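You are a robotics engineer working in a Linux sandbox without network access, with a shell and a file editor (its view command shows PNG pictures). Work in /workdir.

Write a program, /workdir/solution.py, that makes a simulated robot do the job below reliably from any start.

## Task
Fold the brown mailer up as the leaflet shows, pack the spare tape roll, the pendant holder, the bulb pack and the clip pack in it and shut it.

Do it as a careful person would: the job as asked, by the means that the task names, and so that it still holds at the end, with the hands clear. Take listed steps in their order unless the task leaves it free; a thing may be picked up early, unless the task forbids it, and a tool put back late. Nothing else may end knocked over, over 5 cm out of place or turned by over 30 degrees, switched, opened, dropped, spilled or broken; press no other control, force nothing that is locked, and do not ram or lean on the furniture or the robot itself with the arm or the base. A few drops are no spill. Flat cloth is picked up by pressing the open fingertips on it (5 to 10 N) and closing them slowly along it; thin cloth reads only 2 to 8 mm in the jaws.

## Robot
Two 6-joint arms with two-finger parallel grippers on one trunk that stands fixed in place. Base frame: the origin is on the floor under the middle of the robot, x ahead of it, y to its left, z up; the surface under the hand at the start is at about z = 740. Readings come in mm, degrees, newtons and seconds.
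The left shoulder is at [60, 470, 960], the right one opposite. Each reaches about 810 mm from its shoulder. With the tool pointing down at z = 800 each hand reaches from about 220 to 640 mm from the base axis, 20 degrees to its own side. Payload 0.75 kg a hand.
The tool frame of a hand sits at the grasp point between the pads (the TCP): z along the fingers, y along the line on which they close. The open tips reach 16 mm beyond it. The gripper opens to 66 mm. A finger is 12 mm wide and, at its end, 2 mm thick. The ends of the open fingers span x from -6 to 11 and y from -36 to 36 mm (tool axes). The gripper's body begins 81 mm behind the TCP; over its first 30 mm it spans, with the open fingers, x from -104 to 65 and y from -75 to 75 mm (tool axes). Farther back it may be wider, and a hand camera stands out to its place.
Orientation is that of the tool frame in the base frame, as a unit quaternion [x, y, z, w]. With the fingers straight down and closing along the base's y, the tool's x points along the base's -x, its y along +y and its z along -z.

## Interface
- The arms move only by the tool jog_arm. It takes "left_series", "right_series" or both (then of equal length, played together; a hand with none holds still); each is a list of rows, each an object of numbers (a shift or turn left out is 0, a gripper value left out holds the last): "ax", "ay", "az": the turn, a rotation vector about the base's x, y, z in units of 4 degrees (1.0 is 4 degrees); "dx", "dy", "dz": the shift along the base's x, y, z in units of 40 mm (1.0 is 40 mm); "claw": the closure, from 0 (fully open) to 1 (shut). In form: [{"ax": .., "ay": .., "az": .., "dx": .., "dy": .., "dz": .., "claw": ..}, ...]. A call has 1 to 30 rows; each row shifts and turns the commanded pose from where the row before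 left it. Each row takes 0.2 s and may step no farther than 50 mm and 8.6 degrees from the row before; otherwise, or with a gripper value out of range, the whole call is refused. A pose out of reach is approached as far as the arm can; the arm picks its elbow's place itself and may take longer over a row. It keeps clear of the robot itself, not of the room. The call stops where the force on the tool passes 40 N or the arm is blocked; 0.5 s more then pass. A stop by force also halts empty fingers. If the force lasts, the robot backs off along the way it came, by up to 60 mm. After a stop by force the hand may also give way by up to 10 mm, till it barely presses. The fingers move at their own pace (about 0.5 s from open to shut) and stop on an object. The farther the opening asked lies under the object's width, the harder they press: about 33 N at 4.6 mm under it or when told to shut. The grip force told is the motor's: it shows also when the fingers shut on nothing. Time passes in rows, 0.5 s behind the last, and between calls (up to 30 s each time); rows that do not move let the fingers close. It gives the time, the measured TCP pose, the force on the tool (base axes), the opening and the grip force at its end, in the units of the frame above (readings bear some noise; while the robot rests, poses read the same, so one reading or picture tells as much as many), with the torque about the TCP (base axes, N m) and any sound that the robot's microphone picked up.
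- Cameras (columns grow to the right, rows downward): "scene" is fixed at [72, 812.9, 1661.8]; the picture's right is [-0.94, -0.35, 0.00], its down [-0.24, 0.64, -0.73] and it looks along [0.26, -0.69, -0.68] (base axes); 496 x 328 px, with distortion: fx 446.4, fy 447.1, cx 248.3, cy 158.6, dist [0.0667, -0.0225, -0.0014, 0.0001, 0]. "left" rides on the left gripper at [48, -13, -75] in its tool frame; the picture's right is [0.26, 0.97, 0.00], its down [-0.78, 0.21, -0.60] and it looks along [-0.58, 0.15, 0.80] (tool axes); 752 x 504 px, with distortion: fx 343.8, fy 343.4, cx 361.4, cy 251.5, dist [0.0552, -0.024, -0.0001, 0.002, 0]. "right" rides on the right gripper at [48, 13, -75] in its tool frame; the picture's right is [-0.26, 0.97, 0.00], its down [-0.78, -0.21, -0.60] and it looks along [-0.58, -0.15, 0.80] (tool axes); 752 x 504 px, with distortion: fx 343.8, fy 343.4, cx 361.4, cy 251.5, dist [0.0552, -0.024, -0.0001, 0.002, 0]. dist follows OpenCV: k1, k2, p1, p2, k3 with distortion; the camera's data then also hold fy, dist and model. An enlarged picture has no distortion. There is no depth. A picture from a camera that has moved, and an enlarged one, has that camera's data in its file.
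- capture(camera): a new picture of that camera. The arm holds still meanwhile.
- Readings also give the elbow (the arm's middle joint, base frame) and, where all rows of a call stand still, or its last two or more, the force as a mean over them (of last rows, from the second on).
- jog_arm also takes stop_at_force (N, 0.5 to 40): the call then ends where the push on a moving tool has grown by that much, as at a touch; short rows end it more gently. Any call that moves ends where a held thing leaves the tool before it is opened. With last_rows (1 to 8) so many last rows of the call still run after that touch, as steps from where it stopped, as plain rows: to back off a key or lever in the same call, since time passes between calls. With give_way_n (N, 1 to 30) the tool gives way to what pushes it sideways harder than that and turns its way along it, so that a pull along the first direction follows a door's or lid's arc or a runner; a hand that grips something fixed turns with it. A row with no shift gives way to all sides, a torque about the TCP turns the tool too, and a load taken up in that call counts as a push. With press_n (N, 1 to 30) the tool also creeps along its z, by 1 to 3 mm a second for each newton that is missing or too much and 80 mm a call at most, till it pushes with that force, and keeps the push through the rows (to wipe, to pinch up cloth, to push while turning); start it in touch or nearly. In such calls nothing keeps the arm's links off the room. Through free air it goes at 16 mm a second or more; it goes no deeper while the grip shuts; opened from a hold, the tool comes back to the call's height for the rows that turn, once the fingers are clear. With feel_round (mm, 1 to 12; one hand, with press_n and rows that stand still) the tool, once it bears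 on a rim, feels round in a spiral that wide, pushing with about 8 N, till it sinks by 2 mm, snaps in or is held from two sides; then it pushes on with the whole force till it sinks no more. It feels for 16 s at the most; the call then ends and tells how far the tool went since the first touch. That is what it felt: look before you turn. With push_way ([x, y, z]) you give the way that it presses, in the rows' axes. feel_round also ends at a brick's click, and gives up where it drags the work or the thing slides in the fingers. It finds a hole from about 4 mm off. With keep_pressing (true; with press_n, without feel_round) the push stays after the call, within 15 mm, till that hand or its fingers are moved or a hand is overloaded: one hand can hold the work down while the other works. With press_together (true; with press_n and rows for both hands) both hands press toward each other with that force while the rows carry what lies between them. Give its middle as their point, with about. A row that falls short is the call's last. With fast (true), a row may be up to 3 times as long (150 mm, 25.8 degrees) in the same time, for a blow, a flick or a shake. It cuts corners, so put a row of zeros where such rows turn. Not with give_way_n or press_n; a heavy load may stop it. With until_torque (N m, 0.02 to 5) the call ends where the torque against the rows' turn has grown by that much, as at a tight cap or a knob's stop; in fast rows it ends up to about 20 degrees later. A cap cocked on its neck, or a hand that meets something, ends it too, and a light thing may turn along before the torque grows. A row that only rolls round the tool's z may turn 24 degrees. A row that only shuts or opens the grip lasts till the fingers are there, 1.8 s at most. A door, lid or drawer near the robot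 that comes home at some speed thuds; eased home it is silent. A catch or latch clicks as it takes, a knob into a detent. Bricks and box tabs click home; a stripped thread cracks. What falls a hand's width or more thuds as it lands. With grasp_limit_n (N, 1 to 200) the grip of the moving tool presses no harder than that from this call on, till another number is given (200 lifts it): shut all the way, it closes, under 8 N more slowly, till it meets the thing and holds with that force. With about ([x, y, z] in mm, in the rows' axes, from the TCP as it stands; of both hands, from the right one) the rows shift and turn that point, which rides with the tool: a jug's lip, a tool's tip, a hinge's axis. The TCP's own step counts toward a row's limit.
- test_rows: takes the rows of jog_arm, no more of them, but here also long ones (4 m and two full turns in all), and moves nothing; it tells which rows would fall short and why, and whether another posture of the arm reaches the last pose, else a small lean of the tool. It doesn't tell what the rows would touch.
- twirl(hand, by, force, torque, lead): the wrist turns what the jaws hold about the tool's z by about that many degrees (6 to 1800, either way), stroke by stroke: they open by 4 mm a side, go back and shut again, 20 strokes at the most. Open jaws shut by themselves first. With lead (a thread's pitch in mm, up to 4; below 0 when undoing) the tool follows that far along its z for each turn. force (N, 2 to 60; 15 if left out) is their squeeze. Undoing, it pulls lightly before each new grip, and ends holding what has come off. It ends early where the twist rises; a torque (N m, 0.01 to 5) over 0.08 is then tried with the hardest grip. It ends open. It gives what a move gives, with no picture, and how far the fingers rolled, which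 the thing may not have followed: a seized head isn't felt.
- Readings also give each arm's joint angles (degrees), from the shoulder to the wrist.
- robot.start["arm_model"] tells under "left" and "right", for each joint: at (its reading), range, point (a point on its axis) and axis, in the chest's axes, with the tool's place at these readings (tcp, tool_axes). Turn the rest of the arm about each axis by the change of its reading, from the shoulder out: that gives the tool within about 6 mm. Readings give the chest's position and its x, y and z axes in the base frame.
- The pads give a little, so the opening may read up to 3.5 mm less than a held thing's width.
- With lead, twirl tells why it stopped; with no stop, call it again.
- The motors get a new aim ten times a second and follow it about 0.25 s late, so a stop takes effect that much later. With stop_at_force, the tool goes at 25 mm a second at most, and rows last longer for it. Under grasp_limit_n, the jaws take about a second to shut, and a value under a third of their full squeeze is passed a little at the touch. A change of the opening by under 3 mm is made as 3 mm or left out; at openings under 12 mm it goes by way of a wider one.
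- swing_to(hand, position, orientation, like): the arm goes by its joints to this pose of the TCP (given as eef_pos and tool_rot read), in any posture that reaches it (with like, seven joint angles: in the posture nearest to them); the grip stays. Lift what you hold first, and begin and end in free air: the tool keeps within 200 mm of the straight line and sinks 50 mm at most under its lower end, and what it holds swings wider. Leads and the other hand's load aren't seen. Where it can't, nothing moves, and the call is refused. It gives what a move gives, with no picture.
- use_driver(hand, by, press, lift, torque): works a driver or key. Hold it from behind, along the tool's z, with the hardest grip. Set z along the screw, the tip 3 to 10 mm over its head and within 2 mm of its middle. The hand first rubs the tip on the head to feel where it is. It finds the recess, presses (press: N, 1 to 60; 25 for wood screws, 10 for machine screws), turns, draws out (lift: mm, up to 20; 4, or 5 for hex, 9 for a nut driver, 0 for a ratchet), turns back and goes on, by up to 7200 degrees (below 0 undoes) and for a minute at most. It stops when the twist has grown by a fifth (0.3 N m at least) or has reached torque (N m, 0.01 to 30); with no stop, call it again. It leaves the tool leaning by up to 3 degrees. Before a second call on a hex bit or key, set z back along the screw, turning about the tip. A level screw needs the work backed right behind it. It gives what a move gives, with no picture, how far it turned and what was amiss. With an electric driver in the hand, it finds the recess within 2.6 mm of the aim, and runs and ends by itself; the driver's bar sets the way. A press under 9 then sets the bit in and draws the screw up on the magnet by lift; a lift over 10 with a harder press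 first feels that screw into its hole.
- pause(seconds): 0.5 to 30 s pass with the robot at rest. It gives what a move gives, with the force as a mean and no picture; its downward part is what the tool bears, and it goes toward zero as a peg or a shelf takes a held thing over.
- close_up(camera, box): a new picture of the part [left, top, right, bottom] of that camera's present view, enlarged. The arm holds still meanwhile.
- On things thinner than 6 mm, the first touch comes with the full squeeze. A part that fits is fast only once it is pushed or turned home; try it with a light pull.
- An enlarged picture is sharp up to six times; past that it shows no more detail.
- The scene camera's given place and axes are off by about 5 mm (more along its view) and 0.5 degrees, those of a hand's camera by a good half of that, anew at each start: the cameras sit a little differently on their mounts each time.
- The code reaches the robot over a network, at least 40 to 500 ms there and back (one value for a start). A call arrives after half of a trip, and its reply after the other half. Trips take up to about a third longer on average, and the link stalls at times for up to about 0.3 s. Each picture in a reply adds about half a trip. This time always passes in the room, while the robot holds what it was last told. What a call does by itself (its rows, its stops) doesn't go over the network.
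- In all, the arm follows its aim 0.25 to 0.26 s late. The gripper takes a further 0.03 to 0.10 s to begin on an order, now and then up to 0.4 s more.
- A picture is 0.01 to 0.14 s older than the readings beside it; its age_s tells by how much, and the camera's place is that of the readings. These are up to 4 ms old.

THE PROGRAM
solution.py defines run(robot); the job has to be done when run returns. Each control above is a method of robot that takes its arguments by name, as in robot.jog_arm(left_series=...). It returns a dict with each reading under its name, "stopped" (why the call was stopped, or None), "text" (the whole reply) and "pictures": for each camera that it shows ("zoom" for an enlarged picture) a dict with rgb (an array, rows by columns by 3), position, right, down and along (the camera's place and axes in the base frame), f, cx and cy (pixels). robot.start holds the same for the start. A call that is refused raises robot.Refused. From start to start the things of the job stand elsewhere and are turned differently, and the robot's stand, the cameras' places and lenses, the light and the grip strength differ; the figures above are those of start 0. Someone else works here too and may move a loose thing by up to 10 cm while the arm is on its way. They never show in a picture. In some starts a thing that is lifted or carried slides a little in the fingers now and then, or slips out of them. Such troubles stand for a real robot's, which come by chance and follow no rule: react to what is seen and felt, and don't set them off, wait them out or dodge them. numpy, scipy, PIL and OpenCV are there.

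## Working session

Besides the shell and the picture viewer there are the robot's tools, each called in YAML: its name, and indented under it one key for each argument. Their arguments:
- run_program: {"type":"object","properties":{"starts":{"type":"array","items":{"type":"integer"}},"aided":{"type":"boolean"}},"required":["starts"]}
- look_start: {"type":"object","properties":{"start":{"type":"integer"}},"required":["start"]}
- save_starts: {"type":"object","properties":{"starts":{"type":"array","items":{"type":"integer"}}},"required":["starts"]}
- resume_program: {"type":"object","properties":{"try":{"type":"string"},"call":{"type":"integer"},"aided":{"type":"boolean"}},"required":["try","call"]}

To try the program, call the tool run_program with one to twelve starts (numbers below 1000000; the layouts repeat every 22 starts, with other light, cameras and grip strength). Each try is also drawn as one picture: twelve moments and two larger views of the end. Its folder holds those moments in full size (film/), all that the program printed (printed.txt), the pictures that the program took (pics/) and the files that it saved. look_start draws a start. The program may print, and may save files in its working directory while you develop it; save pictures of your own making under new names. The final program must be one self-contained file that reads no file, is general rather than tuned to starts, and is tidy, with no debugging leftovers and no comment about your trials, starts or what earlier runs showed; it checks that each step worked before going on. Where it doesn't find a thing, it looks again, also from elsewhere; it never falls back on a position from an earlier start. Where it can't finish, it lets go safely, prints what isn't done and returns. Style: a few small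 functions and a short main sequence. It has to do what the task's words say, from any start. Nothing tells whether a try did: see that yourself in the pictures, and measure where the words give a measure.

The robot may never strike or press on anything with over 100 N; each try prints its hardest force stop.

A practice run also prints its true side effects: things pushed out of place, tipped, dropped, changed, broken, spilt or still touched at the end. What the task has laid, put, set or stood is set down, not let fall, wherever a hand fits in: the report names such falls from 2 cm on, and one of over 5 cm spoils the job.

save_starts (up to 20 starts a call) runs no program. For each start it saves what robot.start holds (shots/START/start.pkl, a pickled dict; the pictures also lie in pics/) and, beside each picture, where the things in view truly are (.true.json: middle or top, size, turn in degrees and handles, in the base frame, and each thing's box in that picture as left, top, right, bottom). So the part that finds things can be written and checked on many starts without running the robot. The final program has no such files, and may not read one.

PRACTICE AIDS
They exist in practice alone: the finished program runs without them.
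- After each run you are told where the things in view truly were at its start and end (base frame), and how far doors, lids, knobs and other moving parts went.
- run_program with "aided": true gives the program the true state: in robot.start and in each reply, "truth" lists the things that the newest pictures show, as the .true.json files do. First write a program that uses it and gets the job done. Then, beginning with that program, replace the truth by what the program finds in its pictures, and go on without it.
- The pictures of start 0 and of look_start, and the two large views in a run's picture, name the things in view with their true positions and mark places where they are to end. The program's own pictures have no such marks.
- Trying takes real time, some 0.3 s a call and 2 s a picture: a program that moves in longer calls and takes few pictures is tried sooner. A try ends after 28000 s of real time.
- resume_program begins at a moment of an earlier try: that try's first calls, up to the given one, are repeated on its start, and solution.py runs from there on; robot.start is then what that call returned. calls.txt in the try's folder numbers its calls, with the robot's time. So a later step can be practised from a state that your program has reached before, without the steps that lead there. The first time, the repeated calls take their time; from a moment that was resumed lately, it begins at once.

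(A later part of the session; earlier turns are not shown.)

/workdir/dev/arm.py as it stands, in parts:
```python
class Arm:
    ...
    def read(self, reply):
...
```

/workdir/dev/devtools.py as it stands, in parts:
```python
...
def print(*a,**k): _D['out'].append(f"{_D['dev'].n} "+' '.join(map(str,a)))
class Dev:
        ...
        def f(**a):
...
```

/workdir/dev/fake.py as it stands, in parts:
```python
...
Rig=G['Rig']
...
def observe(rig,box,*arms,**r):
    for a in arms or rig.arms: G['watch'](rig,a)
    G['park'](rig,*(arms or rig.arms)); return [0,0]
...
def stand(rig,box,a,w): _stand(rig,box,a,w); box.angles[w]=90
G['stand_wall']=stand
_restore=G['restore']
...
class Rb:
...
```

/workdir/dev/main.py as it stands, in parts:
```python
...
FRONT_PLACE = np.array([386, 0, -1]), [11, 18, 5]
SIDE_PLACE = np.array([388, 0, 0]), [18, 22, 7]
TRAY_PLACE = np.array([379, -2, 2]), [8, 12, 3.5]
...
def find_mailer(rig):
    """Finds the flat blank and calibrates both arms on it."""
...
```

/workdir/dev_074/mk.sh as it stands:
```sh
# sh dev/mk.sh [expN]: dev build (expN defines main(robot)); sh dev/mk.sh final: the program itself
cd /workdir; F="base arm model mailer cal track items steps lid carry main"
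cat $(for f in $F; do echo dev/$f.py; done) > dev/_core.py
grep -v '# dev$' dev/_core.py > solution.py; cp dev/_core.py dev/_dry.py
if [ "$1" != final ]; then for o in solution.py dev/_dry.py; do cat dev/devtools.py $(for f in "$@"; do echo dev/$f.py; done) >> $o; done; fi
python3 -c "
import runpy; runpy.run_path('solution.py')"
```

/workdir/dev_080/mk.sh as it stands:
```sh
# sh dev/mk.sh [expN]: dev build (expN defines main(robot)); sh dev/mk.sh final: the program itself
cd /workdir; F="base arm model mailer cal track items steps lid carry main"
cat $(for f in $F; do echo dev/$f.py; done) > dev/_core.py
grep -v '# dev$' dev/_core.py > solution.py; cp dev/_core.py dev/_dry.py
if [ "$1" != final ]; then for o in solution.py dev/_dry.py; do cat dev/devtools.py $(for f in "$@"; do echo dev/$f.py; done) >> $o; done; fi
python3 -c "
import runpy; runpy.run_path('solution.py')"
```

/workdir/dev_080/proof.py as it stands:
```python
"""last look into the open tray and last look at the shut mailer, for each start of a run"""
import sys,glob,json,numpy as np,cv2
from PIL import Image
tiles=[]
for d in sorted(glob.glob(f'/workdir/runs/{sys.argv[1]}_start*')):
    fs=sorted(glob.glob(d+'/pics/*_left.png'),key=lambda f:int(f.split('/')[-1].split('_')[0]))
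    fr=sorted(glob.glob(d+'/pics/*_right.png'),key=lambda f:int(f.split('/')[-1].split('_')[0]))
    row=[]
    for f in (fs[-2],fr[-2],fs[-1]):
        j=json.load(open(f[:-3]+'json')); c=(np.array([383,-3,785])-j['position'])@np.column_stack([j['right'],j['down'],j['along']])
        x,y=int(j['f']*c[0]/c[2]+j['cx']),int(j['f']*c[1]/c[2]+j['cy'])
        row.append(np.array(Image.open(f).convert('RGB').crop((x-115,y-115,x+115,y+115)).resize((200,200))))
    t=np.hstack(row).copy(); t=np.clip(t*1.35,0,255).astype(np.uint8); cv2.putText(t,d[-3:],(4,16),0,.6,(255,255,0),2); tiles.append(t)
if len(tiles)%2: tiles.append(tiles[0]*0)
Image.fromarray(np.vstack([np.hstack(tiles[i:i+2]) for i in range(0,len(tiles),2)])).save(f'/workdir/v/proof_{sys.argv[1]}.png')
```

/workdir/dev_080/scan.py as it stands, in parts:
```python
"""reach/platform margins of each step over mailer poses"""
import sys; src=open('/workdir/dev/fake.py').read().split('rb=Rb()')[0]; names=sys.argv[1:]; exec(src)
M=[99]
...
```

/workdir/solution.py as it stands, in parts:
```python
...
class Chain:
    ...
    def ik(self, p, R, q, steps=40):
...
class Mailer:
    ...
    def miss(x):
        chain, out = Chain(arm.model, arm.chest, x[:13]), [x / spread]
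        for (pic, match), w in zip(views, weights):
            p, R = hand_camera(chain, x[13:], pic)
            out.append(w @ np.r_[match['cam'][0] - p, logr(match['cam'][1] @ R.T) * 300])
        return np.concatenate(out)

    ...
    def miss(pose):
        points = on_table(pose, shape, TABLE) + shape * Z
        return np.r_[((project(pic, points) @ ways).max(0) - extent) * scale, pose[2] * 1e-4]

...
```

```bash
cd /workdir && cat > dev/exp40.py <<'E'


def main(robot):
    rig=Rig(robot); box=find_mailer(rig); print('err',rig.left.true.err,rig.right.true.err); observe(rig,box); print('done')
E
sh dev/mk.sh && python3 dev/fake.py | head -2; sh dev/mk.sh exp40
```

```text
The mailer is folded, packed and shut.
dry ok, rows 1564 sum 633643.15
```

run_program:
  starts: [309,303,103,218,100,306]
  aided: true

```text
start 309: the program ran to its end; ended at 88 s after 61 calls; force stops 0; side effects: none; picture: runs/084_start309/film.png
truly, at the start (base frame, mm): brown mailer middle [351.0, 22.0, 741.0], turned -91.0 degrees; spare tape roll middle [274.0, 319.0, 748.0], turned 29.0 degrees; brown mailer inside top [355.0, 22.0, 743.0], turned -91.0 degrees; pendant holder middle [469.0, 210.0, 756.0], turned -87.0 degrees; bulb pack middle [334.0, -284.0, 755.0], turned -98.0 degrees; clip pack middle [497.0, -294.0, 751.0], turned -97.0 degrees; brown mailer left outer wall middle [354.0, 145.0, 741.0], turned to -0.0 degrees (shut 90.0, open 0.0); brown mailer left wall top middle [354.0, 177.0, 741.0], turned to 0.0 degrees (shut 90.0, open 0.0); brown mailer left front ear middle [269.0, 139.0, 741.0], turned to -0.0 degrees (shut 90.0, open 0.0); brown mailer left inner wall middle [355.0, 209.0, 741.0], turned to 0.0 degrees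 (shut 90.0, open 0.0); brown mailer left back ear middle [438.0, 135.0, 741.0], turned to 0.0 degrees (shut 90.0, open 0.0); brown mailer front wall middle [266.0, 24.0, 741.0], turned to 0.0 degrees (shut 90.0, open 0.0); brown mailer back wall middle [437.0, 20.0, 741.0], turned to -0.0 degrees (shut 90.0, open 0.0); brown mailer right inner wall middle [347.0, -164.0, 741.0], turned to 0.0 degrees (shut 90.0, open 0.0); brown mailer right wall top middle [347.0, -133.0, 741.0], turned to 0.0 degrees (shut 90.0, open 0.0); brown mailer right outer wall middle [348.0, -100.0, 741.0], turned to -0.0 degrees (shut 90.0, open 0.0)
truly, at the end (base frame, mm): brown mailer middle [351.0, 22.0, 741.0], turned -91.0 degrees; spare tape roll middle [274.0, 319.0, 748.0], turned 29.0 degrees; brown mailer inside top [355.0, 22.0, 743.0], turned -91.0 degrees; pendant holder middle [469.0, 210.0, 756.0], turned -87.0 degrees; bulb pack middle [334.0, -284.0, 755.0], turned -98.0 degrees; clip pack middle [497.0, -294.0, 751.0], turned -97.0 degrees; brown mailer left inner wall middle [355.0, 209.0, 741.0], turned to 0.0 degrees (shut 90.0, open 0.0); brown mailer left wall top middle [354.0, 177.0, 741.0], turned to 0.0 degrees (shut 90.0, open 0.0); brown mailer right inner wall middle [347.0, -164.0, 741.0], turned to 0.0 degrees (shut 90.0, open 0.0); brown mailer left outer wall middle [354.0, 145.0, 741.0], turned to -0.0 degrees (shut 90.0, open 0.0); brown mailer right wall top middle [347.0, -133.0, 741.0], turned to 0.0 degrees (shut 90.0, open 0.0); brown mailer left front ear middle [269.0, 139.0, 741.0], turned to -0.0 degrees (shut 90.0, open 0.0); brown mailer left back ear middle [438.0, 135.0, 741.0], turned to 0.0 degrees (shut 90.0, open 0.0); brown mailer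 right outer wall middle [348.0, -100.0, 741.0], turned to -0.0 degrees (shut 90.0, open 0.0); brown mailer right front ear middle [264.0, -91.0, 741.0], turned to -0.0 degrees (shut 90.0, open 0.0); brown mailer right back ear middle [433.0, -95.0, 741.0], turned to 0.0 degrees (shut 90.0, open 0.0)
truly, parts that move: brown mailer left outer wall turns from 90 (shut) to 0 (open) degrees: -0 at the start, -0 to -0 on the way, -0 at the end; brown mailer left wall top turns from 90 (shut) to 0 (open) degrees: 0 at the start, 0 to 0 on the way, 0 at the end; brown mailer left front ear turns from 90 (shut) to 0 (open) degrees: -0 at the start, -0 to -0 on the way, -0 at the end; brown mailer left inner wall turns from 90 (shut) to 0 (open) degrees: 0 at the start, 0 to 0 on the way, 0 at the end; brown mailer left back ear turns from 90 (shut) to 0 (open) degrees: 0 at the start, 0 to 0 on the way, 0 at the end; brown mailer front wall turns from 90 (shut) to 0 (open) degrees: 0 at the start, 0 to 0 on the way, 0 at the end; brown mailer back wall turns from 90 (shut) to 0 (open) degrees: -0 at the start, -0 to -0 on the way, -0 at the end; brown mailer right inner wall turns from 90 (shut) to 0 (open) degrees: 0 at the start, 0 to 0 on the way, 0 at the end
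61 done

start 303: the program ran to its end; ended at 82 s after 61 calls; force stops 0; side effects: none; picture: runs/084_start303/film.png
truly, at the start (base frame, mm): brown mailer middle [361.0, -25.0, 741.0], turned -112.0 degrees; spare tape roll middle [409.0, 278.0, 748.0], turned 56.0 degrees; brown mailer inside top [365.0, -26.0, 743.0], turned -112.0 degrees; pendant holder middle [330.0, 219.0, 756.0], turned -53.0 degrees; bulb pack middle [260.0, -316.0, 755.0], turned -103.0 degrees; clip pack middle [400.0, -300.0, 751.0], turned -119.0 degrees; brown mailer left front ear middle [327.0, 113.0, 741.0], turned to -0.0 degrees (shut 90.0, open 0.0); brown mailer right outer wall middle [315.0, -138.0, 741.0], turned to -0.0 degrees (shut 90.0, open 0.0); brown mailer right wall top middle [302.0, -168.0, 741.0], turned to 0.0 degrees (shut 90.0, open 0.0); brown mailer right inner wall middle [290.0, -197.0, 741.0], turned to 0.0 degrees (shut 90.0, open 0.0); brown mailer right back ear middle [395.0, -163.0, 741.0], turned to 0.0 degrees (shut 90.0, open 0.0); brown mailer right front ear middle [240.0, -99.0, 741.0], turned to -0.0 degrees (shut 90.0, open 0.0); brown mailer left wall top middle [420.0, 118.0, 741.0], turned to 0.0 degrees (shut 90.0, open 0.0); brown mailer left outer wall middle [408.0, 88.0, 741.0], turned to -0.0 degrees (shut 90.0, open 0.0); brown mailer left inner wall middle [432.0, 148.0, 741.0], turned to 0.0 degrees (shut 90.0, open 0.0); brown mailer front wall middle [282.0, 8.0, 741.0], turned to 0.0 degrees (shut 90.0, open 0.0)
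truly, at the end (base frame, mm): brown mailer middle [361.0, -25.0, 741.0], turned -112.0 degrees; spare tape roll middle [409.0, 278.0, 748.0], turned 56.0 degrees; brown mailer inside top [365.0, -26.0, 743.0], turned -112.0 degrees; pendant holder middle [330.0, 219.0, 756.0], turned -53.0 degrees; bulb pack middle [260.0, -316.0, 755.0], turned -103.0 degrees; clip pack middle [400.0, -300.0, 751.0], turned -119.0 degrees; brown mailer right inner wall middle [290.0, -197.0, 741.0], turned to 0.0 degrees (shut 90.0, open 0.0); brown mailer right wall top middle [302.0, -168.0, 741.0], turned to 0.0 degrees (shut 90.0, open 0.0); brown mailer right back ear middle [395.0, -163.0, 741.0], turned to 0.0 degrees (shut 90.0, open 0.0); brown mailer right lid wing middle [479.0, -185.0, 741.0], turned to 0.0 degrees (shut 90.0, open 0.0); brown mailer right outer wall middle [315.0, -138.0, 741.0], turned to -0.0 degrees (shut 90.0, open 0.0); brown mailer left inner wall middle [432.0, 148.0, 741.0], turned to 0.0 degrees (shut 90.0, open 0.0); brown mailer left front ear middle [327.0, 113.0, 741.0], turned to -0.0 degrees (shut 90.0, open 0.0); brown mailer left wall top middle [420.0, 118.0, 741.0], turned to 0.0 degrees (shut 90.0, open 0.0); brown mailer right front ear middle [240.0, -99.0, 741.0], turned to -0.0 degrees (shut 90.0, open 0.0); brown mailer left outer wall middle [408.0, 88.0, 741.0], turned to -0.0 degrees (shut 90.0, open 0.0)
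truly, parts that move: brown mailer left front ear turns from 90 (shut) to 0 (open) degrees: -0 at the start, -0 to -0 on the way, -0 at the end; brown mailer right outer wall turns from 90 (shut) to 0 (open) degrees: -0 at the start, -0 to -0 on the way, -0 at the end; brown mailer right wall top turns from 90 (shut) to 0 (open) degrees: 0 at the start, 0 to 0 on the way, 0 at the end; brown mailer right inner wall turns from 90 (shut) to 0 (open) degrees: 0 at the start, 0 to 0 on the way, 0 at the end; brown mailer right back ear turns from 90 (shut) to 0 (open) degrees: 0 at the start, 0 to 0 on the way, 0 at the end; brown mailer right front ear turns from 90 (shut) to 0 (open) degrees: -0 at the start, -0 to -0 on the way, -0 at the end; brown mailer left wall top turns from 90 (shut) to 0 (open) degrees: 0 at the start, 0 to 0 on the way, 0 at the end; brown mailer left outer wall turns from 90 (shut) to 0 (open) degrees: -0 at the start, -0 to -0 on the way, -0 at the end
61 done

start 103: the program ran to its end; ended at 83 s after 61 calls; force stops 0; side effects: none; picture: runs/084_start103/film.png
truly, at the start (base frame, mm): brown mailer middle [334.0, 21.0, 741.0], turned -119.0 degrees; spare tape roll middle [385.0, 315.0, 748.0], turned 34.0 degrees; brown mailer inside top [338.0, 19.0, 743.0], turned -119.0 degrees; pendant holder middle [506.0, 210.0, 756.0], turned -51.0 degrees; bulb pack middle [425.0, -323.0, 755.0], turned -89.0 degrees; clip pack middle [545.0, -309.0, 751.0], turned -58.0 degrees; brown mailer right lid wing middle [434.0, -151.0, 741.0], turned to 0.0 degrees (shut 90.0, open 0.0); brown mailer right back ear middle [353.0, -120.0, 741.0], turned to 0.0 degrees (shut 90.0, open 0.0); brown mailer right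 inner wall middle [245.0, -143.0, 741.0], turned to 0.0 degrees (shut 90.0, open 0.0); brown mailer right wall top middle [260.0, -115.0, 741.0], turned to 0.0 degrees (shut 90.0, open 0.0); brown mailer right outer wall middle [275.0, -87.0, 741.0], turned to -0.0 degrees (shut 90.0, open 0.0); brown mailer lid middle [483.0, -60.0, 741.0], turned to -0.0 degrees (shut 90.0, open 0.0); brown mailer back wall middle [409.0, -20.0, 741.0], turned to -0.0 degrees (shut 90.0, open 0.0); brown mailer tuck flap middle [553.0, -99.0, 741.0], turned to -0.0 degrees (shut 90.0, open 0.0); brown mailer left front ear middle [315.0, 162.0, 741.0], turned to -0.0 degrees (shut 90.0, open 0.0); brown mailer left outer wall middle [393.0, 128.0, 741.0], turned to -0.0 degrees (shut 90.0, open 0.0)
truly, at the end (base frame, mm): brown mailer middle [334.0, 21.0, 741.0], turned -119.0 degrees; brown mailer inside top [338.0, 19.0, 743.0], turned -119.0 degrees; pendant holder middle [506.0, 210.0, 756.0], turned -51.0 degrees; bulb pack middle [425.0, -323.0, 755.0], turned -89.0 degrees; clip pack middle [545.0, -309.0, 751.0], turned -58.0 degrees; brown mailer left inner wall middle [424.0, 185.0, 741.0], turned to 0.0 degrees (shut 90.0, open 0.0); brown mailer left front ear middle [315.0, 162.0, 741.0], turned to -0.0 degrees (shut 90.0, open 0.0); brown mailer left wall top middle [408.0, 157.0, 741.0], turned to 0.0 degrees (shut 90.0, open 0.0); brown mailer right lid wing middle [434.0, -151.0, 741.0], turned to 0.0 degrees (shut 90.0, open 0.0); brown mailer right inner wall middle [245.0, -143.0, 741.0], turned to 0.0 degrees (shut 90.0, open 0.0); brown mailer right back ear middle [353.0, -120.0, 741.0], turned to 0.0 degrees (shut 90.0, open 0.0); brown mailer left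 outer wall middle [393.0, 128.0, 741.0], turned to -0.0 degrees (shut 90.0, open 0.0); brown mailer right wall top middle [260.0, -115.0, 741.0], turned to 0.0 degrees (shut 90.0, open 0.0); brown mailer right outer wall middle [275.0, -87.0, 741.0], turned to -0.0 degrees (shut 90.0, open 0.0)
truly, parts that move: brown mailer right lid wing turns from 90 (shut) to 0 (open) degrees: 0 at the start, 0 to 0 on the way, 0 at the end; brown mailer right back ear turns from 90 (shut) to 0 (open) degrees: 0 at the start, 0 to 0 on the way, 0 at the end; brown mailer right inner wall turns from 90 (shut) to 0 (open) degrees: 0 at the start, 0 to 0 on the way, 0 at the end; brown mailer right wall top turns from 90 (shut) to 0 (open) degrees: 0 at the start, 0 to 0 on the way, 0 at the end; brown mailer right outer wall turns from 90 (shut) to 0 (open) degrees: -0 at the start, -0 to -0 on the way, -0 at the end; brown mailer lid turns from 90 (shut) to 0 (open) degrees: -0 at the start, -0 to -0 on the way, -0 at the end; brown mailer back wall turns from 90 (shut) to 0 (open) degrees: -0 at the start, -0 to -0 on the way, -0 at the end; brown mailer tuck flap turns from 90 (shut) to 0 (open) degrees: -0 at the start, -0 to -0 on the way, -0 at the end
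61 done

start 218: the program ran to its end; ended at 105 s after 63 calls; force stops 0; side effects: none; picture: runs/084_start218/film.png
truly, at the start (base frame, mm): brown mailer middle [371.0, -36.0, 741.0], turned -119.0 degrees; spare tape roll middle [277.0, 285.0, 748.0], turned 49.0 degrees; brown mailer inside top [375.0, -38.0, 743.0], turned -119.0 degrees; pendant holder middle [448.0, 248.0, 756.0], turned -121.0 degrees; bulb pack middle [397.0, -319.0, 755.0], turned -50.0 degrees; clip pack middle [539.0, -288.0, 751.0], turned -47.0 degrees; brown mailer right outer wall middle [312.0, -143.0, 741.0], turned to -0.0 degrees (shut 90.0, open 0.0); brown mailer right wall top middle [296.0, -171.0, 741.0], turned to 0.0 degrees (shut 90.0, open 0.0); brown mailer right back ear middle [389.0, -177.0, 741.0], turned to 0.0 degrees (shut 90.0, open 0.0); brown mailer right inner wall middle [281.0, -199.0, 741.0], turned to 0.0 degrees (shut 90.0, open 0.0); brown mailer back wall middle [446.0, -77.0, 741.0], turned to -0.0 degrees (shut 90.0, open 0.0); brown mailer left front ear middle [354.0, 106.0, 741.0], turned to -0.0 degrees (shut 90.0, open 0.0); brown mailer front wall middle [297.0, 6.0, 741.0], turned to 0.0 degrees (shut 90.0, open 0.0); brown mailer right lid wing middle [470.0, -209.0, 741.0], turned to 0.0 degrees (shut 90.0, open 0.0); brown mailer left outer wall middle [431.0, 71.0, 741.0], turned to -0.0 degrees (shut 90.0, open 0.0); brown mailer left wall top middle [447.0, 100.0, 741.0], turned to 0.0 degrees (shut 90.0, open 0.0)
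truly, at the end (base frame, mm): brown mailer middle [371.0, -36.0, 741.0], turned -119.0 degrees; spare tape roll middle [277.0, 285.0, 748.0], turned 49.0 degrees; brown mailer inside top [375.0, -38.0, 743.0], turned -119.0 degrees; bulb pack middle [397.0, -319.0, 755.0], turned -50.0 degrees; clip pack middle [539.0, -288.0, 751.0], turned -47.0 degrees; brown mailer right inner wall middle [281.0, -199.0, 741.0], turned to 0.0 degrees (shut 90.0, open 0.0); brown mailer right back ear middle [389.0, -177.0, 741.0], turned to 0.0 degrees (shut 90.0, open 0.0); brown mailer right wall top middle [296.0, -171.0, 741.0], turned to 0.0 degrees (shut 90.0, open 0.0); brown mailer right lid wing middle [470.0, -209.0, 741.0], turned to 0.0 degrees (shut 90.0, open 0.0); brown mailer right outer wall middle [312.0, -143.0, 741.0], turned to -0.0 degrees (shut 90.0, open 0.0); brown mailer left front ear middle [354.0, 106.0, 741.0], turned to -0.0 degrees (shut 90.0, open 0.0); brown mailer left inner wall middle [462.0, 127.0, 741.0], turned to 0.0 degrees (shut 90.0, open 0.0); brown mailer right front ear middle [242.0, -95.0, 741.0], turned to -0.0 degrees (shut 90.0, open 0.0); brown mailer left wall top middle [447.0, 100.0, 741.0], turned to 0.0 degrees (shut 90.0, open 0.0)
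truly, parts that move: brown mailer right outer wall turns from 90 (shut) to 0 (open) degrees: -0 at the start, -0 to -0 on the way, -0 at the end; brown mailer right wall top turns from 90 (shut) to 0 (open) degrees: 0 at the start, 0 to 0 on the way, 0 at the end; brown mailer right back ear turns from 90 (shut) to 0 (open) degrees: 0 at the start, 0 to 0 on the way, 0 at the end; brown mailer right inner wall turns from 90 (shut) to 0 (open) degrees: 0 at the start, 0 to 0 on the way, 0 at the end; brown mailer back wall turns from 90 (shut) to 0 (open) degrees: -0 at the start, -0 to -0 on the way, -0 at the end; brown mailer left front ear turns from 90 (shut) to 0 (open) degrees: -0 at the start, -0 to -0 on the way, -0 at the end; brown mailer front wall turns from 90 (shut) to 0 (open) degrees: 0 at the start, 0 to 0 on the way, 0 at the end; brown mailer right lid wing turns from 90 (shut) to 0 (open) degrees: 0 at the start, 0 to 0 on the way, 0 at the end
63 done

start 100: the program ran to its end; ended at 103 s after 61 calls; force stops 0; side effects: none; picture: runs/084_start100/film.png
truly, at the start (base frame, mm): brown mailer middle [327.0, -6.0, 741.0], turned -95.0 degrees; spare tape roll middle [378.0, 311.0, 748.0], turned 45.0 degrees; brown mailer inside top [331.0, -7.0, 743.0], turned -95.0 degrees; pendant holder middle [467.0, 268.0, 756.0], turned -91.0 degrees; bulb pack middle [318.0, -304.0, 755.0], turned -64.0 degrees; clip pack middle [446.0, -303.0, 751.0], turned -118.0 degrees; brown mailer left inner wall middle [342.0, 180.0, 741.0], turned to 0.0 degrees (shut 90.0, open 0.0); brown mailer left wall top middle [340.0, 148.0, 741.0], turned to 0.0 degrees (shut 90.0, open 0.0); brown mailer right wall top middle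 [315.0, -161.0, 741.0], turned to 0.0 degrees (shut 90.0, open 0.0); brown mailer right outer wall middle [317.0, -128.0, 741.0], turned to -0.0 degrees (shut 90.0, open 0.0); brown mailer right inner wall middle [312.0, -192.0, 741.0], turned to 0.0 degrees (shut 90.0, open 0.0); brown mailer left outer wall middle [337.0, 116.0, 741.0], turned to -0.0 degrees (shut 90.0, open 0.0); brown mailer left back ear middle [420.0, 101.0, 741.0], turned to 0.0 degrees (shut 90.0, open 0.0); brown mailer right back ear middle [402.0, -128.0, 741.0], turned to 0.0 degrees (shut 90.0, open 0.0); brown mailer right front ear middle [234.0, -114.0, 741.0], turned to -0.0 degrees (shut 90.0, open 0.0); brown mailer left front ear middle [253.0, 115.0, 741.0], turned to -0.0 degrees (shut 90.0, open 0.0)
truly, at the end (base frame, mm): brown mailer middle [327.0, -6.0, 741.0], turned -95.0 degrees; spare tape roll middle [378.0, 311.0, 748.0], turned 45.0 degrees; brown mailer inside top [331.0, -7.0, 743.0], turned -95.0 degrees; pendant holder middle [467.0, 268.0, 756.0], turned -91.0 degrees; bulb pack middle [318.0, -304.0, 755.0], turned -64.0 degrees; clip pack middle [446.0, -303.0, 751.0], turned -118.0 degrees; brown mailer right inner wall middle [312.0, -192.0, 741.0], turned to 0.0 degrees (shut 90.0, open 0.0); brown mailer left inner wall middle [342.0, 180.0, 741.0], turned to 0.0 degrees (shut 90.0, open 0.0); brown mailer right wall top middle [315.0, -161.0, 741.0], turned to 0.0 degrees (shut 90.0, open 0.0); brown mailer left wall top middle [340.0, 148.0, 741.0], turned to 0.0 degrees (shut 90.0, open 0.0); brown mailer right outer wall middle [317.0, -128.0, 741.0], turned to -0.0 degrees (shut 90.0, open 0.0); brown mailer left outer wall middle [337.0, 116.0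, 741.0], turned to -0.0 degrees (shut 90.0, open 0.0); brown mailer right back ear middle [402.0, -128.0, 741.0], turned to 0.0 degrees (shut 90.0, open 0.0); brown mailer left front ear middle [253.0, 115.0, 741.0], turned to -0.0 degrees (shut 90.0, open 0.0); brown mailer right front ear middle [234.0, -114.0, 741.0], turned to -0.0 degrees (shut 90.0, open 0.0); brown mailer left back ear middle [420.0, 101.0, 741.0], turned to 0.0 degrees (shut 90.0, open 0.0)
truly, parts that move: brown mailer left inner wall turns from 90 (shut) to 0 (open) degrees: 0 at the start, 0 to 0 on the way, 0 at the end; brown mailer left wall top turns from 90 (shut) to 0 (open) degrees: 0 at the start, 0 to 0 on the way, 0 at the end; brown mailer right wall top turns from 90 (shut) to 0 (open) degrees: 0 at the start, 0 to 0 on the way, 0 at the end; brown mailer right outer wall turns from 90 (shut) to 0 (open) degrees: -0 at the start, -0 to -0 on the way, -0 at the end; brown mailer right inner wall turns from 90 (shut) to 0 (open) degrees: 0 at the start, 0 to 0 on the way, 0 at the end; brown mailer left outer wall turns from 90 (shut) to 0 (open) degrees: -0 at the start, -0 to -0 on the way, -0 at the end; brown mailer left back ear turns from 90 (shut) to 0 (open) degrees: 0 at the start, 0 to 0 on the way, 0 at the end; brown mailer right back ear turns from 90 (shut) to 0 (open) degrees: 0 at the start, 0 to 0 on the way, 0 at the end
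61 done

start 306: the program ran to its end; ended at 90 s after 63 calls; force stops 0; side effects: none; picture: runs/084_start306/film.png
truly, at the start (base frame, mm): brown mailer middle [371.0, -36.0, 741.0], turned -119.0 degrees; spare tape roll middle [277.0, 285.0, 748.0], turned 49.0 degrees; brown mailer inside top [375.0, -38.0, 743.0], turned -119.0 degrees; pendant holder middle [448.0, 248.0, 756.0], turned -121.0 degrees; bulb pack middle [397.0, -319.0, 755.0], turned -50.0 degrees; clip pack middle [539.0, -288.0, 751.0], turned -47.0 degrees; brown mailer left front ear middle [354.0, 106.0, 741.0], turned to -0.0 degrees (shut 90.0, open 0.0); brown mailer left outer wall middle [431.0, 71.0, 741.0], turned to -0.0 degrees (shut 90.0, open 0.0); brown mailer left wall top middle [447.0, 100.0, 741.0], turned to 0.0 degrees (shut 90.0, open 0.0); brown mailer front wall middle [297.0, 6.0, 741.0], turned to 0.0 degrees (shut 90.0, open 0.0); brown mailer left inner wall middle [462.0, 127.0, 741.0], turned to 0.0 degrees (shut 90.0, open 0.0); brown mailer right front ear middle [242.0, -95.0, 741.0], turned to -0.0 degrees (shut 90.0, open 0.0); brown mailer right outer wall middle [312.0, -143.0, 741.0], turned to -0.0 degrees (shut 90.0, open 0.0); brown mailer right wall top middle [296.0, -171.0, 741.0], turned to 0.0 degrees (shut 90.0, open 0.0); brown mailer right inner wall middle [281.0, -199.0, 741.0], turned to 0.0 degrees (shut 90.0, open 0.0); brown mailer right back ear middle [389.0, -177.0, 741.0], turned to 0.0 degrees (shut 90.0, open 0.0)
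truly, at the end (base frame, mm): brown mailer middle [371.0, -36.0, 741.0], turned -119.0 degrees; spare tape roll middle [277.0, 285.0, 748.0], turned 49.0 degrees; brown mailer inside top [375.0, -38.0, 743.0], turned -119.0 degrees; pendant holder middle [448.0, 248.0, 756.0], turned -121.0 degrees; bulb pack middle [397.0, -319.0, 755.0], turned -50.0 degrees; clip pack middle [539.0, -288.0, 751.0], turned -47.0 degrees; brown mailer right inner wall middle [281.0, -199.0, 741.0], turned to 0.0 degrees (shut 90.0, open 0.0); brown mailer right back ear middle [389.0, -177.0, 741.0], turned to 0.0 degrees (shut 90.0, open 0.0); brown mailer right lid wing middle [470.0, -209.0, 741.0], turned to 0.0 degrees (shut 90.0, open 0.0); brown mailer right wall top middle [296.0, -171.0, 741.0], turned to 0.0 degrees (shut 90.0, open 0.0); brown mailer right outer wall middle [312.0, -143.0, 741.0], turned to -0.0 degrees (shut 90.0, open 0.0); brown mailer left front ear middle [354.0, 106.0, 741.0], turned to -0.0 degrees (shut 90.0, open 0.0); brown mailer left inner wall middle [462.0, 127.0, 741.0], turned to 0.0 degrees (shut 90.0, open 0.0); brown mailer right front ear middle [242.0, -95.0, 741.0], turned to -0.0 degrees (shut 90.0, open 0.0); brown mailer left wall top middle [447.0, 100.0, 741.0], turned to 0.0 degrees (shut 90.0, open 0.0)
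truly, parts that move: brown mailer left front ear turns from 90 (shut) to 0 (open) degrees: -0 at the start, -0 to -0 on the way, -0 at the end; brown mailer left outer wall turns from 90 (shut) to 0 (open) degrees: -0 at the start, -0 to -0 on the way, -0 at the end; brown mailer left wall top turns from 90 (shut) to 0 (open) degrees: 0 at the start, 0 to 0 on the way, 0 at the end; brown mailer front wall turns from 90 (shut) to 0 (open) degrees: 0 at the start, 0 to 0 on the way, 0 at the end; brown mailer left inner wall turns from 90 (shut) to 0 (open) degrees: 0 at the start, 0 to 0 on the way, 0 at the end; brown mailer right front ear turns from 90 (shut) to 0 (open) degrees: -0 at the start, -0 to -0 on the way, -0 at the end; brown mailer right outer wall turns from 90 (shut) to 0 (open) degrees: -0 at the start, -0 to -0 on the way, -0 at the end; brown mailer right wall top turns from 90 (shut) to 0 (open) degrees: 0 at the start, 0 to 0 on the way, 0 at the end
63 done
```

```bash
cd /workdir && for d in runs/084_*; do echo $d; cat $d/dev.txt | cut -c1-210; done
cat > dev/reach.py <<'E'
"""dry runs with the mailer held at the corners of each allowed place: which steps go out of reach?"""
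import sys,itertools,io,contextlib,numpy as np
src=open('/workdir/dev/fake.py').read()
print(src[src.index("G['stand_wall']=stand"):])
E
python3 dev/reach.py
```

```text
runs/084_start100
28 cal left True (8, np.float64(0.7523880567158827)) [ -2.   -0.    0.3  -2.5   1.   -2.9 -16.2 -36.   -1.3   0.3   0.9   0.2  -0. ]
45 cal right True (8, np.float64(0.7964653055754197)) [  1.4  -0.2  -0.4   3.   -1.3  -3.3  14.7 -38.5  -0.5   0.4   0.7   0.4   0.5]
49 attempt 1 190 [329  -1  -4] e [1.5 5.4 0.6]
53 attempt 1 197 [329  -1  -4] e [1.9 4.8 1. ]
53 err [-0.1 -0.   0.3 -2.6  1.  -2.9  0.   1.3 -1.3  0.2  0.8  0.2 -0.1] [-0.5 -0.2 -0.4  3.  -1.3 -3.2 -0.  -1.7 -0.5  0.5  0.8  0.4  0.5]
61 main 2 383 [329  -1  -4] e [2.1 5.2 0.8]
61 done
runs/084_start103
28 cal left True (8, np.float64(0.8541678248529222)) [ 3.4  0.5 -0.4  4.9  0.3  1.  47.8 50.6  0.9 -0.5  0.4 -0.3 -0.1]
45 cal right True (8, np.float64(0.6980878583176259)) [ -4.6  -0.3   0.1  -0.5   2.4  -2.  -26.5  46.4  -0.4   0.1   0.2  -0.    0.1]
49 attempt 1 163 [331  17 -29] e [-3.6 -4.2 -0.5]
53 attempt 1 215 [331  18 -29] e [-3.6 -3.2 -0.2]
53 err [-1.1  0.5 -0.4  4.9  0.3  1.   0.2  3.8  0.9 -0.3  0.5 -0.3 -0.1] [-0.2 -0.3  0.1 -0.5  2.4 -2.  -0.  -3.3 -0.5  0.   0.1 -0.   0.1]
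61 main 2 373 [331  18 -29] e [-2.9 -3.3 -0.3]
61 done
runs/084_start218
28 cal left True (8, np.float64(0.749516151724963)) [ 1.6 -0.1 -0.4  1.6  0.6 -2.8 10.2 21.9 -0.1  0.3  0.2 -0.1  0.6]
47 cal right True (9, np.float64(0.7318492467746921)) [  0.3   0.1   0.3  -7.5  -1.4   1.1 -26.1  26.5   0.2   0.4   0.   -0.5  -0.4]
51 attempt 1 266 [373 -38 -29] e [ 1.7 -2.7  0.2]
55 attempt 1 217 [372 -38 -29] e [ 0.4 -2.9  0.2]
55 err [-0.6 -0.1 -0.4  1.6  0.6 -2.8 -0.  -1.7 -0.1  0.4  0.3 -0.1  0.6] [ 2.5  0.1  0.3 -7.5 -1.4  1.1 -0.1  2.   0.2  0.4  0.  -0.5 -0.4]
63 main 2 486 [373 -38 -29] e [ 1.2 -2.7  0.1]
63 done
runs/084_start303
28 cal left True (8, np.float64(0.7683791919378576)) [-1.2  0.3  0.1  1.4  0.1 -4.9 -4.6 -5.1  0.1  1.   1.3 -0.1 -0.3]
45 cal right True (8, np.float64(0.5993970015317074)) [ 1.  -0.6  0.4 -1.2 -1.5 -2.   1.8 -7.2  0.3  0.2  0.3 -0.1  0.3]
49 attempt 1 238 [363 -25 -22] e [1.9 0.2 0.3]
53 attempt 1 217 [363 -23 -22] e [2.1 1.6 0.5]
53 err [-0.8  0.3  0.1  1.4  0.1 -4.9 -0.   1.   0.1  0.9  1.3 -0.1 -0.3] [ 0.6 -0.6  0.4 -1.2 -1.5 -2.  -0.  -1.1  0.4  0.3  0.3 -0.1  0.3]
61 main 2 449 [363 -24 -22] e [2.1 0.5 0.3]
61 done
runs/084_start306
28 cal left True (8, np.float64(0.7571267825137937)) [ 1.9  0.  -0.6  1.6  0.6 -2.3 17.  26.1 -0.3  0.2  0.4 -0.1  0.4]
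47 cal right True (9, np.float64(0.6953379504428231)) [ -0.1   0.    0.2  -7.6  -1.4   0.9 -24.3  34.9  -1.8  -1.4  -1.3  -0.6  -0.4]
51 attempt 1 267 [373 -40 -29] e [ 1.8 -4.7  0.1]
55 attempt 1 216 [371 -41 -29] e [ 0.  -5.4  0.2]
55 err [-0.6  0.  -0.6  1.6  0.6 -2.3  0.1 -3.6 -0.2  0.4  0.6 -0.1  0.4] [ 2.4  0.   0.2 -7.6 -1.4  0.9 -0.1  4.  -1.8 -1.4 -1.3 -0.5 -0.4]
63 main 2 474 [373 -41 -29] e [ 1.6 -5.2 -0. ]
63 done
runs/084_start309
28 cal left True (8, np.float64(0.7507069912833456)) [ -2.6   0.1  -0.2   2.    1.2  -2.8   1.1 -12.4  -2.   -0.    0.4  -0.1  -0.1]
45 cal right True (8, np.float64(0.7864263679882911)) [  0.6  -0.3  -0.2   3.9   1.6  -0.6  33.5 -17.7  -1.4   0.1  -0.4   0.3   0.4]
49 attempt 1 207 [347  23  -1] e [-3.3  0.9 -0.3]
53 attempt 1 215 [348  23  -1] e [-3.2  1.1 -0.1]
53 err [-0.7  0.1 -0.2  2.   1.2 -2.8  0.1  2.7 -2.1 -0.1  0.3 -0.1 -0.1] [-1.3 -0.3 -0.2  3.9  1.6 -0.6  0.1 -3.  -1.5  0.2 -0.4  0.3  0.4]
61 main 2 418 [348  23  -1] e [-3.1  1.  -0.1]
61 done
G['stand_wall']=stand
_restore=G['restore']
def restore(*a):
    global BOX
    out=_restore(*a); BOX=out[1]; return out
G['restore']=restore
class Rb:
    n=0;rows=0;sum=0;start=pickle.load(open('/workdir/shots/13/start.pkl','rb')); truth=[]
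    class Refused(Exception): pass
    def pause(s,**k): return {}
rb=Rb()
try: G['main'](rb)
except Exception: print([f'{f.name}:{f.lineno}' for f in traceback.extract_tb(sys.exc_info()[2])][1:],traceback.format_exc().splitlines()[-1])
print('dry ok, rows',rb.rows,'sum',round(rb.sum,2)); by={}
print('bend/step/limit',*[f'{k}:{b[0]:.0f}/{b[1]:.0f}/{b[2]:.0f}' for k,b in BEND.items() if b[0]<22 or b[1]>12 or b[2]<15])
for (k,w),v in worst.items(): by.setdefault(k,[]).append(f'{w}{v}')
for k,v in by.items(): print(' ',k,*v)
```

```bash
cd /workdir && cat > dev/reach.py <<'E'
"""dry runs with the mailer held at the corners of each allowed place: which steps go out of reach?"""
import sys,itertools,numpy as np
src=open('/workdir/dev/fake.py').read(); exec(src[:src.index("rb=Rb()")])
check=lambda *a:None
K=float(sys.argv[1]); miss={}
_solve=G['Arm'].solve
def solve(a,p,R,q=None):
    q,m=a.true.ik(p-R@G['TIP'],R,a.goal if q is None else q)
    if m>1.5:
        fr=[f.name for f in traceback.extract_stack() if f.filename=='solution.py' and f.name not in ('move','swing','play','grip','settle','carry','press','lift','line','<dictcomp>')][-1]+a.letter
        miss[fr]=max(miss.get(fr,0),round(m,1))
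    return q
G['Arm'].solve=solve
_pu=_pinch
for c in itertools.product((1,-1),repeat=3):
    BOX=G['Mailer']([342,-2,11.]); miss.clear()
    def centre(rig,box,goal,within): box.pose=goal+np.array(c)*within*K
    G['centre']=centre
    def sq(rig,box):
        for a in rig.arms: e=np.zeros(13); e[7]=3*a.side; a.true=G['Chain'](a.model,a.chest,e)
    G['square_up']=sq; G['print']=lambda *a:None
    G['main'](Rb()); print(c,miss,flush=True)
E
sh dev/mk.sh && time python3 dev/reach.py 1
```

```text
(1, 1, 1) {}
(1, 1, -1) {}
(1, -1, 1) {}
(1, -1, -1) {}
(-1, 1, 1) {}
(-1, 1, -1) {'fold_earR': np.float64(6.6)}
(-1, -1, 1) {'fold_earL': np.float64(6.4)}
(-1, -1, -1) {}
real	0m9.535s
user	0m9.646s
sys	0m0.080s
```

```bash
cd /workdir && for k in 0.9 0.8 0.7 1.3; do echo K $k; python3 dev/reach.py $k | grep -v '{}'; done; python3 - <<'E'
import glob,re,numpy as np
P=[]
for f in glob.glob('/workdir/runs/0(69|7[0-9])*/dev.txt'.replace('0(69|7[0-9])','07[0-7]'))+glob.glob('/workdir/runs/069*/dev.txt'):
    L=open(f).read().splitlines()
    for i,l in enumerate(L):
        if ' fold_ears 2' in l:
            prev=[m for m in L[:i] if ' e [' in m][-1]
            P.append([float(x) for x in re.search(r'\[([^\]]*)\]',prev)[1].split()])
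P=np.array(P); print(len(P),np.percentile(P,[0,2,10,50,90,98,100],axis=0).T)
E
```

```text
K 0.9
K 0.8
K 0.7
K 1.3
(1, 1, -1) {'pack_itemR': np.float64(32.8)}
(1, -1, 1) {'pack_itemL': np.float64(10.9)}
(-1, 1, 1) {'fold_earL': np.float64(2.6)}
(-1, 1, -1) {'fold_earR': np.float64(40.1)}
(-1, -1, 1) {'fold_earL': np.float64(39.8)}
(-1, -1, -1) {'fold_earR': np.float64(2.8)}
96 [[373.  376.8 379.  385.  389.  392.1 394. ]
 [ -5.   -2.1  -1.5   3.    7.5   9.   12. ]
 [ -7.   -7.   -6.   -4.   -2.   -1.   -1. ]]
```

```bash
cd /workdir && sed -i 's/^SIDE_PLACE = np.array(\[388, 0, 0\]), \[18, 22, 7\]/SIDE_PLACE = np.array([388, 0, 0]), [18, 18, 7]/' dev/main.py && sh dev/mk.sh && python3 dev/reach.py 1 | grep -v '{}'; python3 dev/fake.py | head -2; sh dev/mk.sh final && cp solution.py final_085.py && cp -r dev dev_085 && awk 'length>120' solution.py | wc -l; grep -nE "open\(|pickle|truth|# dev|start[0-9]|run [0-9]|TODO|debug" solution.py; diff final_083.py solution.py; python3 dev/proof.py 083 2>&1 | tail -3
```

```text
(-1, 1, -1) {'fold_earR': np.float64(4.2)}
(-1, -1, 1) {'fold_earL': np.float64(3.9)}
The mailer is folded, packed and shut.
dry ok, rows 1564 sum 633643.15
0
145c145
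<         self.mount = np.zeros(6)                            # how far the camera is off its given place
---
>         self.mount, self.views = np.zeros(6), []            # how far the camera is off its place; what shows that
537c537
< def fit_arm(arm, views):
---
> def fit_arm(arm):
540c540
<     weights = [np.linalg.inv(np.linalg.cholesky(m['cov'] + np.diag([.25] * 3 + [.4] * 3))) for _, m in views]
---
>     weights = [np.linalg.inv(np.linalg.cholesky(m['cov'] + np.diag([.25] * 3 + [.4] * 3))) for _, m in arm.views]
544c544
<         for (pic, match), w in zip(views, weights):
---
>         for (pic, match), w in zip(arm.views, weights):
556c556
<     views, misfit, s = [], 0, arm.side
---
>     arm.views, misfit, s = [], 0, arm.side
566c566
<         match = match_outline(pic, box.pose, (50, 40, 30, 20, 12, 8, 5, 3, 3)[3 * (len(views) > 2):])
---
>         match = match_outline(pic, box.pose, (50, 40, 30, 20, 12, 8, 5, 3, 3)[3 * (len(arm.views) > 2):])
568,569c568,569
<             views.append((pic, match))
<             misfit = fit_arm(arm, views)
---
>             arm.views.append((pic, match))
>             misfit = fit_arm(arm)
571c571,584
<     return len(views) > 4 and misfit < 1.5
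---
>     return len(arm.views) > 4 and misfit < 1.5
> 
> 
> def square_up(rig, box):
>     """Shifts and turns the blank's rough place, and both arms with it, till the shoulders lie where they belong."""
>     found = np.array([arm.true.points[0] for arm in rig.arms]) * [1, 1, 0]
>     middle = np.mean([arm.nominal.points[0] for arm in rig.arms], 0) * [1, 1, 0]
>     turn = np.degrees(np.arctan2(*(found[0] - found[1])[:2]))
>     moved = lambda p: rot(Z, turn) @ (p - found.mean(0)) + middle
>     box.pose = np.r_[moved(box.at(0, 0, 0))[:2], box.pose[2] + turn]
>     for arm in rig.arms:
>         for _, match in arm.views:
>             match['cam'] = moved(match['cam'][0]), rot(Z, turn) @ match['cam'][1]
>         fit_arm(arm)
832,833c845,846
<     """The flat blank, as a picture of the whole table shows it."""
<     _, labels, stats, centres = cv2.connectedComponentsWithStats(np.uint8(card_mask(pic['rgb'])))
---
>     """The flat blank, as far as one picture shows it."""
>     _, _, stats, centres = cv2.connectedComponentsWithStats(np.uint8(card_mask(pic['rgb'])))
838,841c851,861
<         find_pose(box, [prepare(pic)])
<     box = max(guesses, key=lambda box: overlap(box, [pic]), default=None)
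<     if box and refine(box, [pic], (), (5, 4, 3, 3)) > 80:
<         return Mailer(box.pose)
---
>         find_pose(box, [pic])
>     return max(guesses, key=lambda box: overlap(box, [pic]), default=None)
> 
> 
> def guess_blank(pics):
>     """The blank's rough place: the mean of the finds that account for most of the card in all the pictures."""
>     card = sum(4 * pic['card'].clip(0).sum() for pic in pics)
>     finds = [(overlap(box, pics) / card, box.pose) for box in map(find_blank, pics) if box]
>     best, pose = max(finds, key=lambda find: find[0], default=(0, None))
>     if best > 0.5:
>         return Mailer(np.mean([other for _, other in finds if (np.abs(other - pose) < [60, 60, 15]).all()], 0))
1448c1468
< SIDE_PLACE = np.array([388, 0, 0]), [18, 22, 7]
---
> SIDE_PLACE = np.array([388, 0, 0]), [18, 18, 7]
1494a1515,1521
> def lies_still(rig, box, arm):
>     """Whether this hand's camera shows the mailer just where the model has it."""
>     check = box.moved(0)
>     seen = attempt(rig, 'looking at the mailer', lambda: observe(rig, check, arm))
>     return seen and np.linalg.norm(check.pose - box.pose) < 4
> 
> 
1498,1499c1525
<     for _ in range(4):
<         box = find_blank(rig.picture('scene'))
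---
>     for look in range(4):
1501c1527,1530
<             box = box or find_blank(watch(rig, arm))
---
>             arm.true, arm.mount = arm.nominal, np.zeros(6)
>         pics = [watch(rig, arm, look % 3) for arm in rig.arms]
>         park(rig, *rig.arms)
>         box = guess_blank(pics + [prepare(rig.picture('scene'))])
1503,1509c1532,1533
<             shift = np.mean([arm.true.err[6:8] for arm in rig.arms], 0)
<             box.pose[:2] -= shift
<             for arm in rig.arms:
<                 arm.true = Chain(arm.model, arm.chest, arm.true.err - np.r_[np.zeros(6), shift, np.zeros(5)])
<             check = box.moved(0)
<             observe(rig, check)
<             if np.linalg.norm(check.pose - box.pose) < 4:
---
>             square_up(rig, box)
>             if all(lies_still(rig, box, arm) for arm in rig.arms):
```

View /workdir/v/proof_083.png

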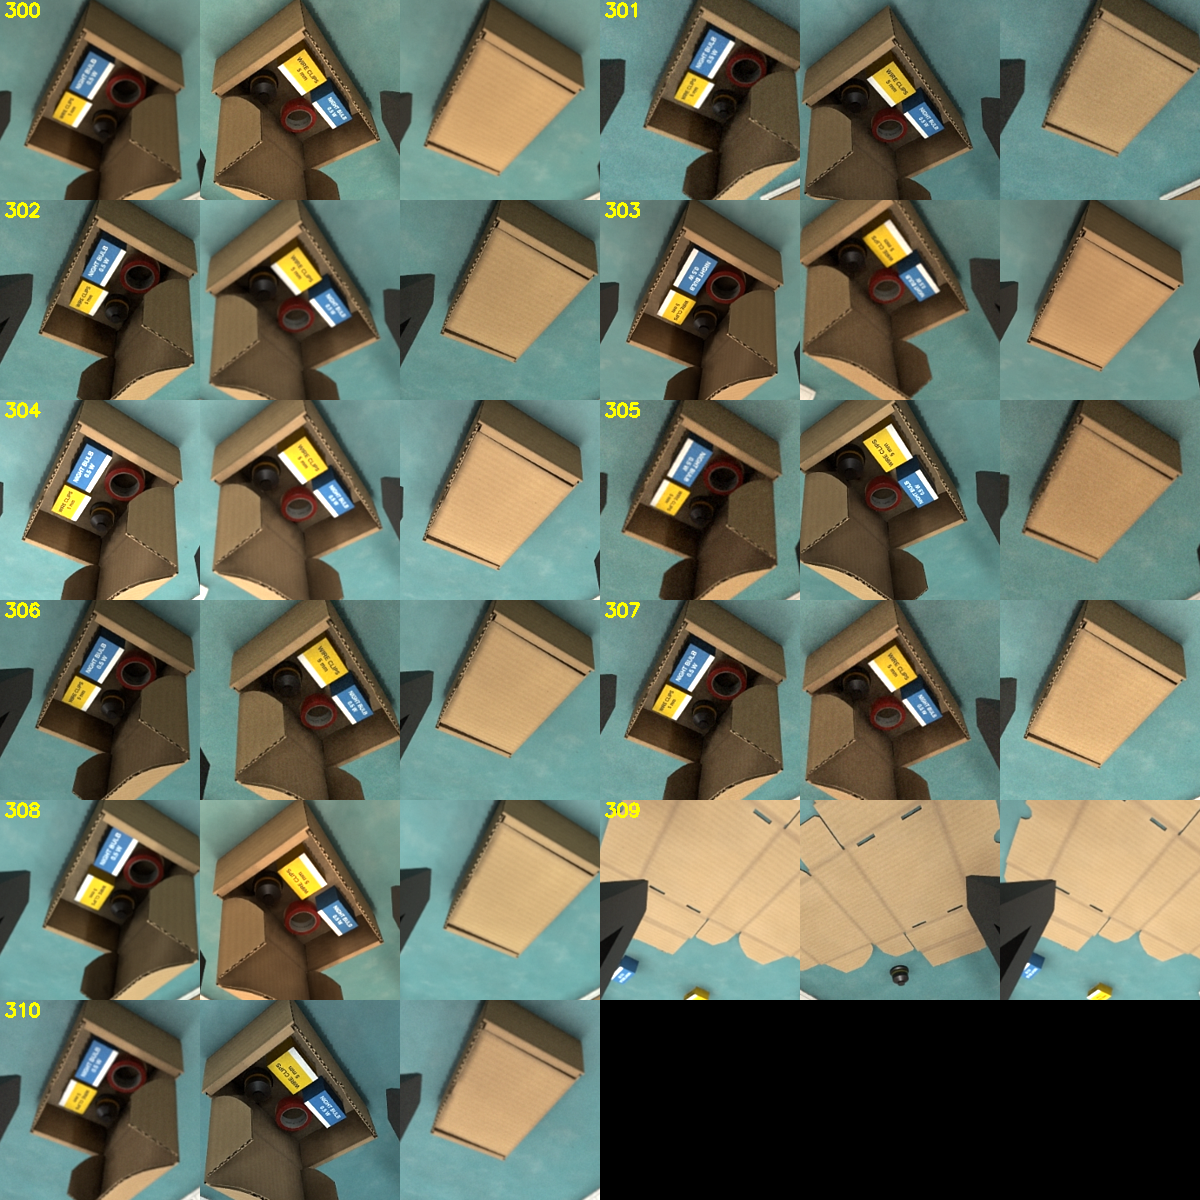

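```bash
cd /workdir && sed -i 's/^SIDE_PLACE = np.array(\[388, 0, 0\]), \[18, 18, 7\]/SIDE_PLACE = np.array([388, 0, 0]), [15, 18, 7]/' dev/main.py && sh dev/mk.sh && python3 dev/reach.py 1; python3 dev/fake.py | head -2; sh dev/mk.sh final && cp solution.py final_085.py && cp dev/main.py dev_085/ && grep -n "^SIDE_PLACE" solution.py; grep -c "pickle" solution.py
```

```text
(1, 1, 1) {}
(1, 1, -1) {}
(1, -1, 1) {}
(1, -1, -1) {}
(-1, 1, 1) {}
(-1, 1, -1) {}
(-1, -1, 1) {}
(-1, -1, -1) {}
The mailer is folded, packed and shut.
dry ok, rows 1564 sum 633643.15
1468:SIDE_PLACE = np.array([388, 0, 0]), [15, 18, 7]
0
```

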